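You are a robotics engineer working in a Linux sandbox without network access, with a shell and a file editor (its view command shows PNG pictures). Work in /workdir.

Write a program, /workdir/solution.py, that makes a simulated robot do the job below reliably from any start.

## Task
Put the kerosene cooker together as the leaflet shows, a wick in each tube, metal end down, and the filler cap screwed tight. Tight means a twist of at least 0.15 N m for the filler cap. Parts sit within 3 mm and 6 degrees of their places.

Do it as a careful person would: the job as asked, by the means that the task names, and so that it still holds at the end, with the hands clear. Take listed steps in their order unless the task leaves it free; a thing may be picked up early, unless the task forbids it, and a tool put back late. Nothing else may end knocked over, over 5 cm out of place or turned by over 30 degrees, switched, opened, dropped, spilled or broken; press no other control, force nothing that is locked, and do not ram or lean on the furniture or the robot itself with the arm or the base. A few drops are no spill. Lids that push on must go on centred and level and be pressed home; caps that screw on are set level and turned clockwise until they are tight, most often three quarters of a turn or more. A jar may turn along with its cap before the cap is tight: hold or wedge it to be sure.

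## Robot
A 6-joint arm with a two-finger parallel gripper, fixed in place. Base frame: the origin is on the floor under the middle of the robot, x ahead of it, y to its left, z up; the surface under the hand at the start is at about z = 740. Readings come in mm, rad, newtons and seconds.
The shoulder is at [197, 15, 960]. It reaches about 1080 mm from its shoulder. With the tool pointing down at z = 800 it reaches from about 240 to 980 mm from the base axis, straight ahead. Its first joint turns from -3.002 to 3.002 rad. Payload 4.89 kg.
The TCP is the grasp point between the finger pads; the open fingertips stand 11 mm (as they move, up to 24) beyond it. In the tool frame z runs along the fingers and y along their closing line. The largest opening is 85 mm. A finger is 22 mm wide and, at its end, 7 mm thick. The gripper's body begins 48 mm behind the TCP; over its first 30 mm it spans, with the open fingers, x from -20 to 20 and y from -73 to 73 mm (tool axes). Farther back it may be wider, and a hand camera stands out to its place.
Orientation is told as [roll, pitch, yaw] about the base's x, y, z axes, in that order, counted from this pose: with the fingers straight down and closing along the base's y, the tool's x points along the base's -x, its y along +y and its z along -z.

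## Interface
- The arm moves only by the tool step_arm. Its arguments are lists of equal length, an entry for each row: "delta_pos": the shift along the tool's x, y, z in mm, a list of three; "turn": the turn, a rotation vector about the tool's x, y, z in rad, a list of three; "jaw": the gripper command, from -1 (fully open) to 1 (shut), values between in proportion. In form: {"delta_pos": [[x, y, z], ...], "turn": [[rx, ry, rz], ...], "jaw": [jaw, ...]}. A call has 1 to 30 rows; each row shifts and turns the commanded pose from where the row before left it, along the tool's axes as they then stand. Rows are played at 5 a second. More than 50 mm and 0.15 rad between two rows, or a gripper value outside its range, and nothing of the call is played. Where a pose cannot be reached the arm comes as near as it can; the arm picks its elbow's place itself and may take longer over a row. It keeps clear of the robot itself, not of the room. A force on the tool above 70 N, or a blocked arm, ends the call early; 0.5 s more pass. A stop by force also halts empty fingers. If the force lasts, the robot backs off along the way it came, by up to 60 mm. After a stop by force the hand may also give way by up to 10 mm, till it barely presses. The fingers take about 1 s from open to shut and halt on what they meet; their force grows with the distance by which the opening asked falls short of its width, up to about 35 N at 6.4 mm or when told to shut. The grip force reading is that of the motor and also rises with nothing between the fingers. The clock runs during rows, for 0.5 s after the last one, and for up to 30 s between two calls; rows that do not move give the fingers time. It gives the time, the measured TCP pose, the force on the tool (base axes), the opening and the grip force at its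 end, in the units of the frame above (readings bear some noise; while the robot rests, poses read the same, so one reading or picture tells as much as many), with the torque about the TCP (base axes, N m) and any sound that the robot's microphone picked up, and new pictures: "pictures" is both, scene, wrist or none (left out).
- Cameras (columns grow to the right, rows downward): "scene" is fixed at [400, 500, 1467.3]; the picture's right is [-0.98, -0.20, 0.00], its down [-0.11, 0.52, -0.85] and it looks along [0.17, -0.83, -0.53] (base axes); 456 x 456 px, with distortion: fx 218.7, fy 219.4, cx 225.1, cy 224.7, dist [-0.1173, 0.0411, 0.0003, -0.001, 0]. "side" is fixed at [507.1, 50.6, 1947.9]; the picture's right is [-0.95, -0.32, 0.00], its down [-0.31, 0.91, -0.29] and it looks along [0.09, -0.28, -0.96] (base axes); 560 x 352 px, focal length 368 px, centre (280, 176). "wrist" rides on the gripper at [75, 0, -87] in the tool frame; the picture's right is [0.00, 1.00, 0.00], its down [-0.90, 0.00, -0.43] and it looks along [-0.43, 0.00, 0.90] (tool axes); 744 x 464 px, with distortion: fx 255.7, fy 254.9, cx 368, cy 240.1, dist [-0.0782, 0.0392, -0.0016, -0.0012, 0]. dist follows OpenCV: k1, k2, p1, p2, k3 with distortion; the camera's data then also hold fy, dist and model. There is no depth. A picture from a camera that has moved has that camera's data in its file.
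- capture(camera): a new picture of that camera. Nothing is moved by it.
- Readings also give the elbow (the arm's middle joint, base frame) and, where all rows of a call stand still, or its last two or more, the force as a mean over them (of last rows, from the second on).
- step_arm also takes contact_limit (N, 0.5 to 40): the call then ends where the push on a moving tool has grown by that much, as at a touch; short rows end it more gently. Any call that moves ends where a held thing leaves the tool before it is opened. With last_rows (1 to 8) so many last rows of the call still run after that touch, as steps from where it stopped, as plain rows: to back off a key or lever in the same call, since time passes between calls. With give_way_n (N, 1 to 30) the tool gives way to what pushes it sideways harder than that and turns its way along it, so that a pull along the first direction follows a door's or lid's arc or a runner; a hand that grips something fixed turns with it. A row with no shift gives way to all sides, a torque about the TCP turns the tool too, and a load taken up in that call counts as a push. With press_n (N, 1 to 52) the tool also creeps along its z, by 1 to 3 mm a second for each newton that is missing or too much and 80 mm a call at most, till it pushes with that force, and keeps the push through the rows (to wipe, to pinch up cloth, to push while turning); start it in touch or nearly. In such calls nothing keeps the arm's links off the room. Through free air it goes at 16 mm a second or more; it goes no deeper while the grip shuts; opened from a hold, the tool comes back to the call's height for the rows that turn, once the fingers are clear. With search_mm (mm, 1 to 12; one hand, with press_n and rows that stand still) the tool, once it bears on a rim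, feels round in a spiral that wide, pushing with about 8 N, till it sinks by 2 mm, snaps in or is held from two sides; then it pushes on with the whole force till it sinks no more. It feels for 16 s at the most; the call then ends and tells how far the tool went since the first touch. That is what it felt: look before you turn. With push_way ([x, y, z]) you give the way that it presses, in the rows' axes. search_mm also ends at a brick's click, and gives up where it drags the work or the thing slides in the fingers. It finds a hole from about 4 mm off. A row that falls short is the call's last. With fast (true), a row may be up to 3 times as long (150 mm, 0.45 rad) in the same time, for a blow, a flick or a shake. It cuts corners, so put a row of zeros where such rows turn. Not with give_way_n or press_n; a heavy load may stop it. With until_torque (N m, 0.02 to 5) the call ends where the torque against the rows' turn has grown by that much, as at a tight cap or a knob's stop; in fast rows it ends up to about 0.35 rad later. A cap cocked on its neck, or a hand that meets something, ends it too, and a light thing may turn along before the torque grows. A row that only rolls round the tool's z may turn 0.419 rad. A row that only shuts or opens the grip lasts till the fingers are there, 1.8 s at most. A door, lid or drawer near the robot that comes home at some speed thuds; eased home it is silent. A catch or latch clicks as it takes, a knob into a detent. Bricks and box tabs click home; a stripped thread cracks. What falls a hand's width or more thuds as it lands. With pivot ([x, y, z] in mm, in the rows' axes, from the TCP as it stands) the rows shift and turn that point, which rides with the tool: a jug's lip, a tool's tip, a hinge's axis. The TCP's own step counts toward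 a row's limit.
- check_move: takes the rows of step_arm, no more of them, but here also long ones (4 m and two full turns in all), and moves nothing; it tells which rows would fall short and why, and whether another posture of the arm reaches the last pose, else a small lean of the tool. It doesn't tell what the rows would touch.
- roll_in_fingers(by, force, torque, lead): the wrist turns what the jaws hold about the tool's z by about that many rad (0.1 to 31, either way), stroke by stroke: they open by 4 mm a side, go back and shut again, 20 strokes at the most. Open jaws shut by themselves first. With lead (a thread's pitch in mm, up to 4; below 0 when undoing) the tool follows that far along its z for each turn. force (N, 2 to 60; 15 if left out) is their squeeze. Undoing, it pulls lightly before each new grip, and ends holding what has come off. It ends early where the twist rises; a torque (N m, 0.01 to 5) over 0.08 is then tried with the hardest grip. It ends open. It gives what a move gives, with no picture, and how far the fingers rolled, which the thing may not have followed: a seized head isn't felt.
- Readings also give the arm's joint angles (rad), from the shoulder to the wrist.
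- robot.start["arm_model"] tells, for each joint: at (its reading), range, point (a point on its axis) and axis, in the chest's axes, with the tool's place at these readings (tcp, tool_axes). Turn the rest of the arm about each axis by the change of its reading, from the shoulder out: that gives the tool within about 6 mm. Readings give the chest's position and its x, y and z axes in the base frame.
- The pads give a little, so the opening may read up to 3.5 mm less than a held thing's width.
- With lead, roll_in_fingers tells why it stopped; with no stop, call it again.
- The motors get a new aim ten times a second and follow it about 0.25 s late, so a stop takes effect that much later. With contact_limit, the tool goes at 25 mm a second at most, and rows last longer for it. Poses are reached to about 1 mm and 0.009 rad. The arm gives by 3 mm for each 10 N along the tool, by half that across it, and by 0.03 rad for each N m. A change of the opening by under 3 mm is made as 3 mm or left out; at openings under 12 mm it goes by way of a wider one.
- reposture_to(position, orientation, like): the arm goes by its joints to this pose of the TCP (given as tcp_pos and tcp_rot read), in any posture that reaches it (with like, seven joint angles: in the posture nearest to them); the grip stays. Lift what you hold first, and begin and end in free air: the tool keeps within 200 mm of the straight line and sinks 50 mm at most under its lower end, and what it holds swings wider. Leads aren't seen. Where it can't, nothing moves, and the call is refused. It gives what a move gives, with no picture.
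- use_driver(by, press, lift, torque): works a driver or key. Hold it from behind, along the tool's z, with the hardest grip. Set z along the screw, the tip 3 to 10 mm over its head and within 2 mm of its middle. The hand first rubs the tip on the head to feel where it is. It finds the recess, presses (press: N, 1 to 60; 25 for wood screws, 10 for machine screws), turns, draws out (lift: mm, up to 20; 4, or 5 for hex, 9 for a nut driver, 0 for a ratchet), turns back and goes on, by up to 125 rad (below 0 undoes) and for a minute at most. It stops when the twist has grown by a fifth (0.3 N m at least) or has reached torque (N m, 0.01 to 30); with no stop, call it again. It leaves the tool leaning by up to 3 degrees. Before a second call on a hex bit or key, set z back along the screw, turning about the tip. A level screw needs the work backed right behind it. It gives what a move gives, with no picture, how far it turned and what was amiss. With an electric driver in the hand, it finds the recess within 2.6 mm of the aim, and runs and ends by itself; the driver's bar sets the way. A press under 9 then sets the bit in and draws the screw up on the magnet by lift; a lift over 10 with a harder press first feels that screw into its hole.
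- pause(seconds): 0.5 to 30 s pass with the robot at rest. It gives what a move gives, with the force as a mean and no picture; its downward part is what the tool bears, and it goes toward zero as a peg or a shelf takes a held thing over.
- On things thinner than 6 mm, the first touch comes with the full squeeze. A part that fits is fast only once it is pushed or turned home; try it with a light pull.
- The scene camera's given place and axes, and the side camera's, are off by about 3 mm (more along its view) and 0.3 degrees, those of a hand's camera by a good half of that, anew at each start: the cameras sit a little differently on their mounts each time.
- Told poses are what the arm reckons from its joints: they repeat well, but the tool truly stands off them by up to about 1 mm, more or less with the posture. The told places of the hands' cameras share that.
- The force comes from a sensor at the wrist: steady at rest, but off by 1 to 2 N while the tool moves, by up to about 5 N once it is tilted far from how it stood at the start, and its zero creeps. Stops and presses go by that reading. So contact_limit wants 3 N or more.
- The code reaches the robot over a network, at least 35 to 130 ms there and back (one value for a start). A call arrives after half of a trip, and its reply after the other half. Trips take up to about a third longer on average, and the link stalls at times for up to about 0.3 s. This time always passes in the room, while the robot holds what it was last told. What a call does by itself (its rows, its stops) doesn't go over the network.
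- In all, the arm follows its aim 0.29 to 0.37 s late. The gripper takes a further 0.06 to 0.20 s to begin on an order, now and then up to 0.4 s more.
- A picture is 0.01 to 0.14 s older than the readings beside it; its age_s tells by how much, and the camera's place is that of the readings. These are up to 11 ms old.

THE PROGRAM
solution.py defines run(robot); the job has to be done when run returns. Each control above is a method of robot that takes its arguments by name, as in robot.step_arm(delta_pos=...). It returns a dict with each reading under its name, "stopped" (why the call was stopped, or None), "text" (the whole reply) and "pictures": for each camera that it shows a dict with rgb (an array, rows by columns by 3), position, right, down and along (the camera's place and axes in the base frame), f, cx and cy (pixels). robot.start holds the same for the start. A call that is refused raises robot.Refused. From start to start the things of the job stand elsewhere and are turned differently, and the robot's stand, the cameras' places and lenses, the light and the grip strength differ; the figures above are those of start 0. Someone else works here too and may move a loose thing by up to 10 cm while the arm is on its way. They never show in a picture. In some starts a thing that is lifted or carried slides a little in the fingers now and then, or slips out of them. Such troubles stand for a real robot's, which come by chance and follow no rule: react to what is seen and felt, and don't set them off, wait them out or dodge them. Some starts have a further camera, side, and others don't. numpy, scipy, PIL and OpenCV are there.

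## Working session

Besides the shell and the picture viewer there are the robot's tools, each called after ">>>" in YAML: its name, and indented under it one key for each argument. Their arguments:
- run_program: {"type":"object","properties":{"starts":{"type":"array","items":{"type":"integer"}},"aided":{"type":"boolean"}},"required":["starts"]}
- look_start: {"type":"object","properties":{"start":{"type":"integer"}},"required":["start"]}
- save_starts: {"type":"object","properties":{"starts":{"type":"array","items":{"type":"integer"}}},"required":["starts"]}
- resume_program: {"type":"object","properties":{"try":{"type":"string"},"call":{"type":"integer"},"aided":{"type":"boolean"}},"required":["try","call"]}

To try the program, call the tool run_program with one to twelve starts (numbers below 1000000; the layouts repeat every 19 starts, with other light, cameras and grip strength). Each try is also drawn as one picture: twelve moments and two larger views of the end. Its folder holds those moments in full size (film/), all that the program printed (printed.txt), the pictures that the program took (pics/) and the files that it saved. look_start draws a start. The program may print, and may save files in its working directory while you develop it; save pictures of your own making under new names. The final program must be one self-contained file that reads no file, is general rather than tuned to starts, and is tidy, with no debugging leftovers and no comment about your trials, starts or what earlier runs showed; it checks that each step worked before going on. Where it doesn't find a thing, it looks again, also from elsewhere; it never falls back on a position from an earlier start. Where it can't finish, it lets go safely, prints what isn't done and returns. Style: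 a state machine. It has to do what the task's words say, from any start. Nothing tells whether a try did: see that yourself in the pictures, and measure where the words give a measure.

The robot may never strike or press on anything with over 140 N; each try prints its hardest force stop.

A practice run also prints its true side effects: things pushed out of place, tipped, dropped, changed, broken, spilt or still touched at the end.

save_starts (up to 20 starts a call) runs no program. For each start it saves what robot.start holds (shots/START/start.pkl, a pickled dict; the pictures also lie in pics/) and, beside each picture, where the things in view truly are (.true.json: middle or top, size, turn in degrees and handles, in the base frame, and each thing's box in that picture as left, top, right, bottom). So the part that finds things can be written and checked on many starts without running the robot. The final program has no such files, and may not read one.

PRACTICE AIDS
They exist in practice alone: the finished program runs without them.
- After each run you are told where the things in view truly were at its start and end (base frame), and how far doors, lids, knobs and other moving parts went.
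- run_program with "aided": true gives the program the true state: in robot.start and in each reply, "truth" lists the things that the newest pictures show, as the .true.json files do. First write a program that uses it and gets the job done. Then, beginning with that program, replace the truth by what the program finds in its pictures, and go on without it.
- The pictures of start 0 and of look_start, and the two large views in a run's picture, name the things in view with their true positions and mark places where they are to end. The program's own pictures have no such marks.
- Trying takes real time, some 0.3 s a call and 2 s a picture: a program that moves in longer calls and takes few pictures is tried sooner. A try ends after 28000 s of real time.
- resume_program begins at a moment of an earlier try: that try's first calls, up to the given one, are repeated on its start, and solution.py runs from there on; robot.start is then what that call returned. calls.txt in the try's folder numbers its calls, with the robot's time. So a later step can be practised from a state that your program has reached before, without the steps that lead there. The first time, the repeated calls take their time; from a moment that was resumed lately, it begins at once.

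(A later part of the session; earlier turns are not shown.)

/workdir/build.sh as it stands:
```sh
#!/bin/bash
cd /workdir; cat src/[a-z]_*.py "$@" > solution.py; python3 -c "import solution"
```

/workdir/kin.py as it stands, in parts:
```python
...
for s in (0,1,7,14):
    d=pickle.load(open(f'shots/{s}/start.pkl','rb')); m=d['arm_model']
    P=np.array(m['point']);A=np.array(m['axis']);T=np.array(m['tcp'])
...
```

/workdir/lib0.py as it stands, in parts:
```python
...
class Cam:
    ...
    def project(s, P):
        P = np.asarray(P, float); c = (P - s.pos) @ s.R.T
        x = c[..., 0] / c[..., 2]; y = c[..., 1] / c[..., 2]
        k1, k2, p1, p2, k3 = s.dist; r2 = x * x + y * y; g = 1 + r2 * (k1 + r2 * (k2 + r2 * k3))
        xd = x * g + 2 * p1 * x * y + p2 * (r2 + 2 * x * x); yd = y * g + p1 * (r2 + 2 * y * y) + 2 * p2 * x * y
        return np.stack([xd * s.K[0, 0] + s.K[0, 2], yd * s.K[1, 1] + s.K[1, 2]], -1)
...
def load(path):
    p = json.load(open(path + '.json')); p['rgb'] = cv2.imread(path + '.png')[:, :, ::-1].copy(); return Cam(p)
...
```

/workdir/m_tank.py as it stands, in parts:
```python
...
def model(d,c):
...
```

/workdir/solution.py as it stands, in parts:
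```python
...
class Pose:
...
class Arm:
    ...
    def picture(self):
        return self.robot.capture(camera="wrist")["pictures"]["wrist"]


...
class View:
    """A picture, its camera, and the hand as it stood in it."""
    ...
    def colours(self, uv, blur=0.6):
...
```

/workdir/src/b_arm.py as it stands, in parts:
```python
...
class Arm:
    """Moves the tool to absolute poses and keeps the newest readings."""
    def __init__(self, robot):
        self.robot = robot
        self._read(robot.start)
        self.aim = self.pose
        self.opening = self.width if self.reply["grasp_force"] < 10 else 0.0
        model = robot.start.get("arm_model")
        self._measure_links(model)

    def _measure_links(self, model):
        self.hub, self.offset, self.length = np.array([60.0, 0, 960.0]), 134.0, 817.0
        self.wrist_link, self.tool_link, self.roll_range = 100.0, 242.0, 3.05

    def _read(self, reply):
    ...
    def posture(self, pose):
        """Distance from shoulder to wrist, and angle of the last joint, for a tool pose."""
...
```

View /tmp/a.png

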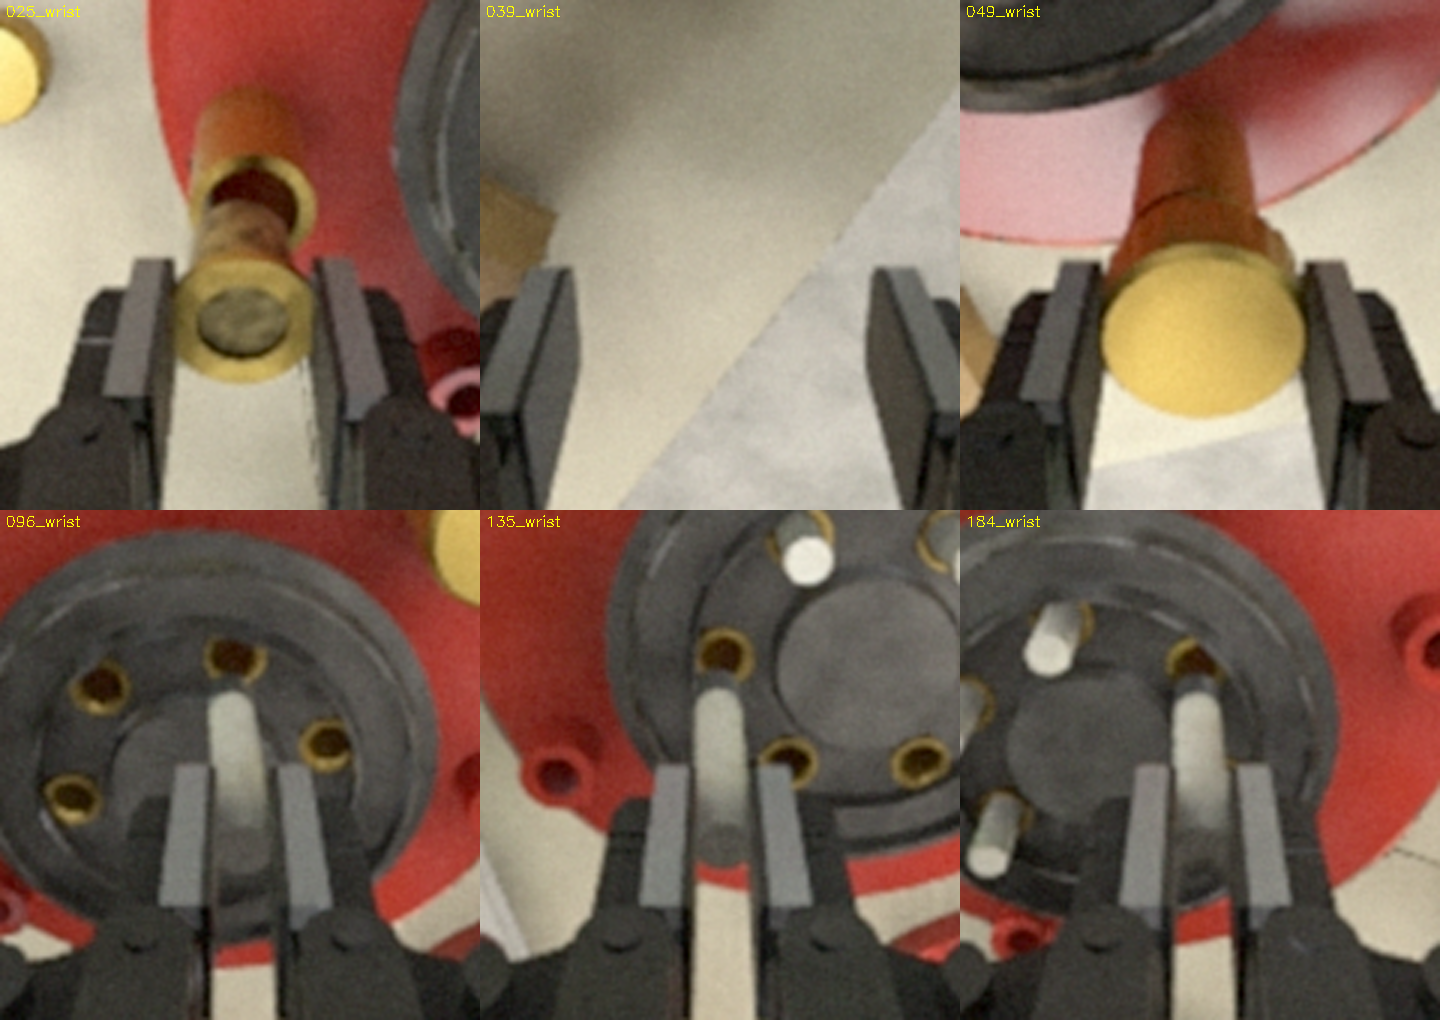

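```bash
cd /workdir && cat lib0.py; cat > /tmp/top.py <<'E'
import sys; sys.path.insert(0,'/workdir')
import numpy as np, cv2, pickle, json, glob
from solution import *
ims=[]
for s in range(19):
    st=pickle.load(open(f'shots/{s}/start.pkl','rb'))
    pic=st['pictures'].get('side') or st['pictures']['scene']
    v=View(pic,Pose())
    xs=np.arange(1400,100,-4.); ys=np.arange(500,-1000,-4.)
    g=np.stack([*np.meshgrid(xs,ys,indexing='ij'),np.full((len(xs),len(ys)),740.)],-1)
    im=v.colours(v.project(g)).astype(np.uint8)[...,::-1].copy()
    cv2.putText(im,f"{s} {'side' if 'side' in st['pictures'] else 'scene'}",(5,16),0,.5,(0,255,255),1)
    ims.append(im)
ims.append(ims[0]*0)
cv2.imwrite('/tmp/a.png',np.vstack([np.hstack(ims[i:i+5]) for i in range(0,20,5)]))
E
python3 /tmp/top.py
```

```text
import numpy as np, cv2, pickle, json
from scipy.spatial.transform import Rotation as Rot
R0 = np.diag([-1.0, 1.0, -1.0])
def rot_of(rpy): return Rot.from_euler('xyz', rpy).as_matrix() @ R0
def down(yaw): return Rot.from_euler('z', yaw).as_matrix() @ R0
class Cam:
    def __init__(s, p):
        s.rgb = p.get('rgb'); s.pos = np.array(p['position'], float)
        s.R = np.array([p['right'], p['down'], p['along']], float)
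        s.K = np.array([[p['f'], 0, p['cx']], [0, p.get('fy', p['f']), p['cy']], [0, 0, 1.0]])
        s.dist = np.array(p.get('dist', np.zeros(5)), float)
    def project(s, P):
        P = np.asarray(P, float); c = (P - s.pos) @ s.R.T
        x = c[..., 0] / c[..., 2]; y = c[..., 1] / c[..., 2]
        k1, k2, p1, p2, k3 = s.dist; r2 = x * x + y * y; g = 1 + r2 * (k1 + r2 * (k2 + r2 * k3))
        xd = x * g + 2 * p1 * x * y + p2 * (r2 + 2 * x * x); yd = y * g + p1 * (r2 + 2 * y * y) + 2 * p2 * x * y
        return np.stack([xd * s.K[0, 0] + s.K[0, 2], yd * s.K[1, 1] + s.K[1, 2]], -1)
    def ray(s, uv):
        uv = np.asarray(uv, float); n = cv2.undistortPointsIter(uv.reshape(-1, 1, 2), s.K, s.dist, None, None, (3, 50, 1e-9)).reshape(-1, 2)
        d = np.c_[n, np.ones(len(n))] @ s.R
        return (d / np.linalg.norm(d, axis=1, keepdims=True)).reshape(uv.shape[:-1] + (3,))
    def on_plane(s, uv, z):
        d = s.ray(uv); return s.pos + d * ((z - s.pos[2]) / d[..., 2])[..., None]
def load(path):
    p = json.load(open(path + '.json')); p['rgb'] = cv2.imread(path + '.png')[:, :, ::-1].copy(); return Cam(p)
def tri(cs,uvs):
    A=np.zeros((3,3));b=np.zeros(3)
    for c,uv in zip(cs,uvs):
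        d=c.ray(np.array(uv,float));M=np.eye(3)-np.outer(d,d);A+=M;b+=M@c.pos
    return np.linalg.solve(A,b)
```

View /tmp/a.png

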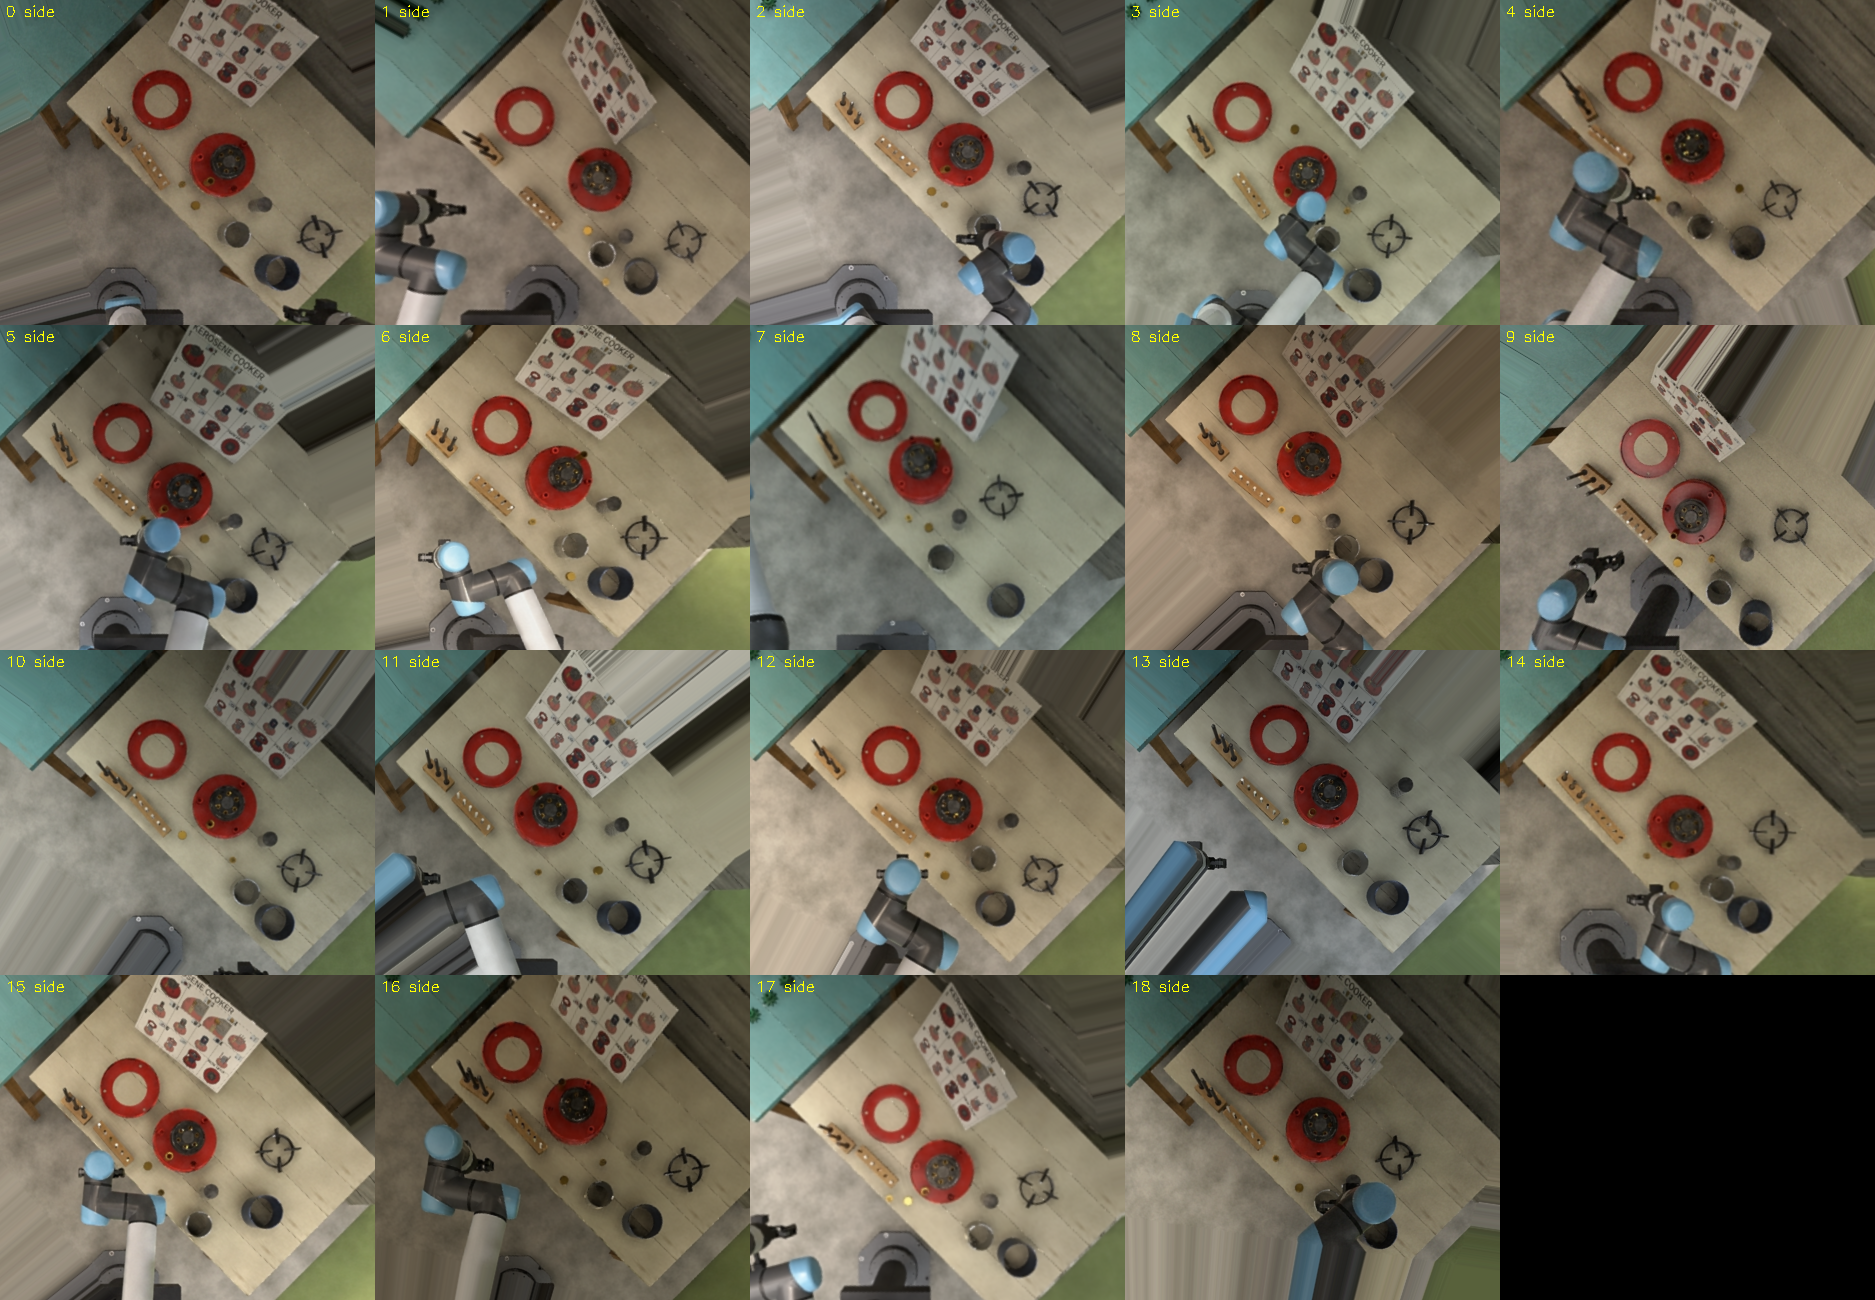

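```bash
cd /workdir
python3 - <<'E'
import re
p='src/b_arm.py'; s=open(p).read()
s=s.replace('''        model = robot.start.get("arm_model")
        self._measure_links(model)

    def _measure_links(self, model):
        self.hub, self.offset, self.length = np.array([60.0, 0, 960.0]), 134.0, 817.0
        self.wrist_link, self.tool_link, self.roll_range = 100.0, 242.0, 3.05
''','''        self._measure_links(robot.start["arm_model"], robot.start["chest position"])

    def _measure_links(self, model, chest):
        joints, across = np.array(model["point"]), np.array(model["axis"][1])
        self.hub = joints[0] + chest
        self.offset = abs((joints[6] - joints[0]) @ across)
        self.length = sum(np.linalg.norm(np.cross(joints[b] - joints[a], across))
                          for a, b in ((1, 3), (3, 4)))
        self.wrist_link = np.linalg.norm(joints[6] - joints[5]) / np.sqrt(2)
        self.tool_link = np.linalg.norm(np.cross(model["tcp"] - joints[5], model["axis"][5]))
        self.roll_range = model["range"][6][1]
''')
open(p,'w').write(s)
E
./build.sh; python3 - <<'E'
import pickle
from solution import *
class R: pass
for s in (0,5,9,17):
    r=R(); r.start=pickle.load(open(f'shots/{s}/start.pkl','rb')); a=Arm(r)
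    print(a.hub,a.offset,a.length,a.wrist_link,a.tool_link,a.roll_range, a.posture(a.pose)[:2], r.start['joint angles'])
E
cat m_rest.py | head -60; ls runs/006_start1/pics | grep wrist.png | tr '\n' ' '
```

```text
[5.97e+01 1.00e-01 9.60e+02] 133.97986 817.081557840236 99.96481881141985 242.01889784622813 3.05433 (np.float64(542.2670302586951), np.float64(-1.4574157197997337)) [-1.457, 0.103, 0.0, 1.693, 1.794, 1.571, -1.459]
[5.990e+01 1.000e-01 9.599e+02] 134.01336 817.0364442778457 99.97999799959989 242.09420928073766 3.05433 (np.float64(447.5825591750557), np.float64(-0.3471347396474705)) [-0.347, -0.087, 0.0, 1.984, 1.897, 1.571, -0.347]
[ 59.9   0.  959.8] 133.93935999999997 816.9731058062036 99.98972447206764 242.0129336637726 3.05433 (np.float64(552.7621591029261), np.float64(-0.34090964020186965)) [-0.34, 0.134, 0.0, 1.658, 1.792, 1.571, -0.34]
[ 59.9   0.  959.8] 133.97902 817.0171314549193 99.95311400851902 242.10476606450317 3.05433 (np.float64(478.82613776827657), np.float64(0.2701108707065824)) [0.271, -0.07, 0.0, 1.892, 1.824, 1.571, 0.271]
from meas import *
P='runs/005_start17/pics/'
L=lambda *ii:[load(P+'%03d_wrist'%i) for i in ii]
M=dict(m0=-1.04,m1=-1.86,m2=-2.19,m3=-3.3,m4=-1.9,m5=2.5); MS={k:1e-3 for k in M}
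def ring(d,c):
    out=[]; at=lambda R,a:(d['x']+R*np.cos(np.radians(d['yaw']+a)),d['y']+R*np.sin(np.radians(d['yaw']+a)))
    C=circ(d['x'],d['y'],d['zf'],d['ri'],90); out.append((C,'red',1,facing(C,c,1)))
    C=circ(d['x'],d['y'],d['zb'],d['ri'],90); out.append((C,'red',1,facing(C,c,-1)))
    C=circ(d['x'],d['y'],d['zt'],d['ro'],120); out.append((C,'red',-1,facing(C,c,-1)))
    C=circ(d['x'],d['y'],d['zb'],d['ro'],120); out.append((C,'red',-1,facing(C,c,1)))
    C=circ(d['x'],d['y'],d['zt'],d['rw'],120); out.append((C,'r',1,facing(C,c,-1)))
    for k in range(3):
        C=circ(*at(d['Rh'],90+120*k),d['zf'],d['rh'],16); out.append((C,'red',1,ALL(C)))
    return out
fit(L(34,36),ring,dict(x=850,y=-59,yaw=-124,ri=65,zf=742,zb=740,zt=758,ro=117.5,rw=113.5,Rh=100,rh=5,**M),MS)
def cyl(d,c):
    out=[]
    C=circ(d['x'],d['y'],d['zt'],d['ro'],90); out.append((C,'any',0,facing(C,c,-1)))
    C=circ(d['x'],d['y'],d['zt'],d['ri'],90); out.append((C,'lum',1,facing(C,c,-1)))
    C=circ(d['x'],d['y'],d['zb'],d['ro'],90); out.append((C,'any',0,facing(C,c,1)))
    C=sides(c,d['x'],d['y'],d['ro'],d['zb']+5,d['zt']-5); out.append((C,'any',0,ALL(C)&(np.hypot(c.pos[0]-d['x'],c.pos[1]-d['y'])>d['ro']+10)))
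    return out
fit(L(56,59),cyl,dict(x=377,y=-401,zt=820,zb=740,ro=49,ri=47,**M),MS)
fit(L(56,59,68),cyl,dict(x=294,y=-546,zt=830,zb=740,ro=64,ri=62,**M),MS)
def leg(d,c):
    out=[]
    for k in range(3):
        x,y=d['x%d'%k],d['y%d'%k]
        C=sides(c,x,y,d['r'],790,885,20); out.append((C,'any',0,ALL(C)))
        C=sides(c,x,y,d['rp'],895,898,3); out.append((C,'any',0,ALL(C)))
        C=circ(x,y,d['zc'],d['rc'],24); out.append((C,'lum',1,facing(C,c,1)))
    return out
fit(L(40,42),leg,dict(x0=723,y0=112,x1=753,y1=145,x2=784,y2=177,r=7,rp=4,rc=12,zc=768,**M),MS)
def tt(cs,ps):
    X=tri(cs,ps); print(X.round(1))
a,b=L(40,42); f=lambda p,ox=0,oy=0:((p[0]-ox+.5)/2.4-.5+200,(p[1]-oy+.5)/2.4-.5+20)
def onaxis(c,uv,x,y):
    d=c.ray(np.array(uv,float)); t=((np.array([x,y])-c.pos[:2])@d[:2])/(d[:2]@d[:2]); return (c.pos+t*d).round(1)
print('leg tip',onaxis(a,f((407,1380),0,720),753,145),'shoulder',onaxis(a,f((407,1332),0,720),753,145))
def small(d,c):
    out=[]
    C=circ(d['x'],d['y'],d['zt'],d['r'],40); out.append((C,'gold',-1,facing(C,c,-1)))
    C=circ(d['x'],d['y'],d['zb'],d['rb'],40); out.append((C,'gold',-1,facing(C,c,1)))
    return out
fit(L(50,53),small,dict(x=505,y=-127,zt=757,zb=740,r=17.5,rb=17.5,**M),MS)
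fit(L(50,53),small,dict(x=515,y=-55,zt=769,zb=740,r=13,rb=9,**M),MS)
def grate(d,c):
    out=[]
    C=circ(d['x'],d['y'],d['zt'],d['ro'],90); out.append((C,'lum',1,facing(C,c,-1)))
    C=circ(d['x'],d['y'],d['zb'],d['ro'],90); out.append((C,'lum',1,facing(C,c,1)))
    C=circ(d['x'],d['y'],d['zt'],d['ri'],90); out.append((C,'lum',-1,facing(C,c,1)))
    C=circ(d['x'],d['y'],d['zb'],d['ri'],90); out.append((C,'lum',-1,facing(C,c,-1)))
    O=np.array([d['x'],d['y'],0]); Z=np.array([0,0,1.])
    for k in range(4):
        a=np.radians(d['yaw']+90*k); e=np.array([np.cos(a),np.sin(a),0]); n=np.array([-e[1],e[0],0])
        rr=np.r_[np.linspace(33,48,6),np.linspace(72,84,6)][:,None]
        for s in(-1,1):
            for z,f in((d['za'],-1),(d['zab'],1)):
                C=(O+rr*e+s*d['h']*n+z*Z,np.tile(e,(12,1)),np.tile(s*n,(12,1))); out.append((C,'lum',1,facing(C,c,f)))
        for s,r in((-1,d['r0']),(1,d['r1'])):
000_wrist.png 056_wrist.png 059_wrist.png 063_wrist.png 070_wrist.png 
```

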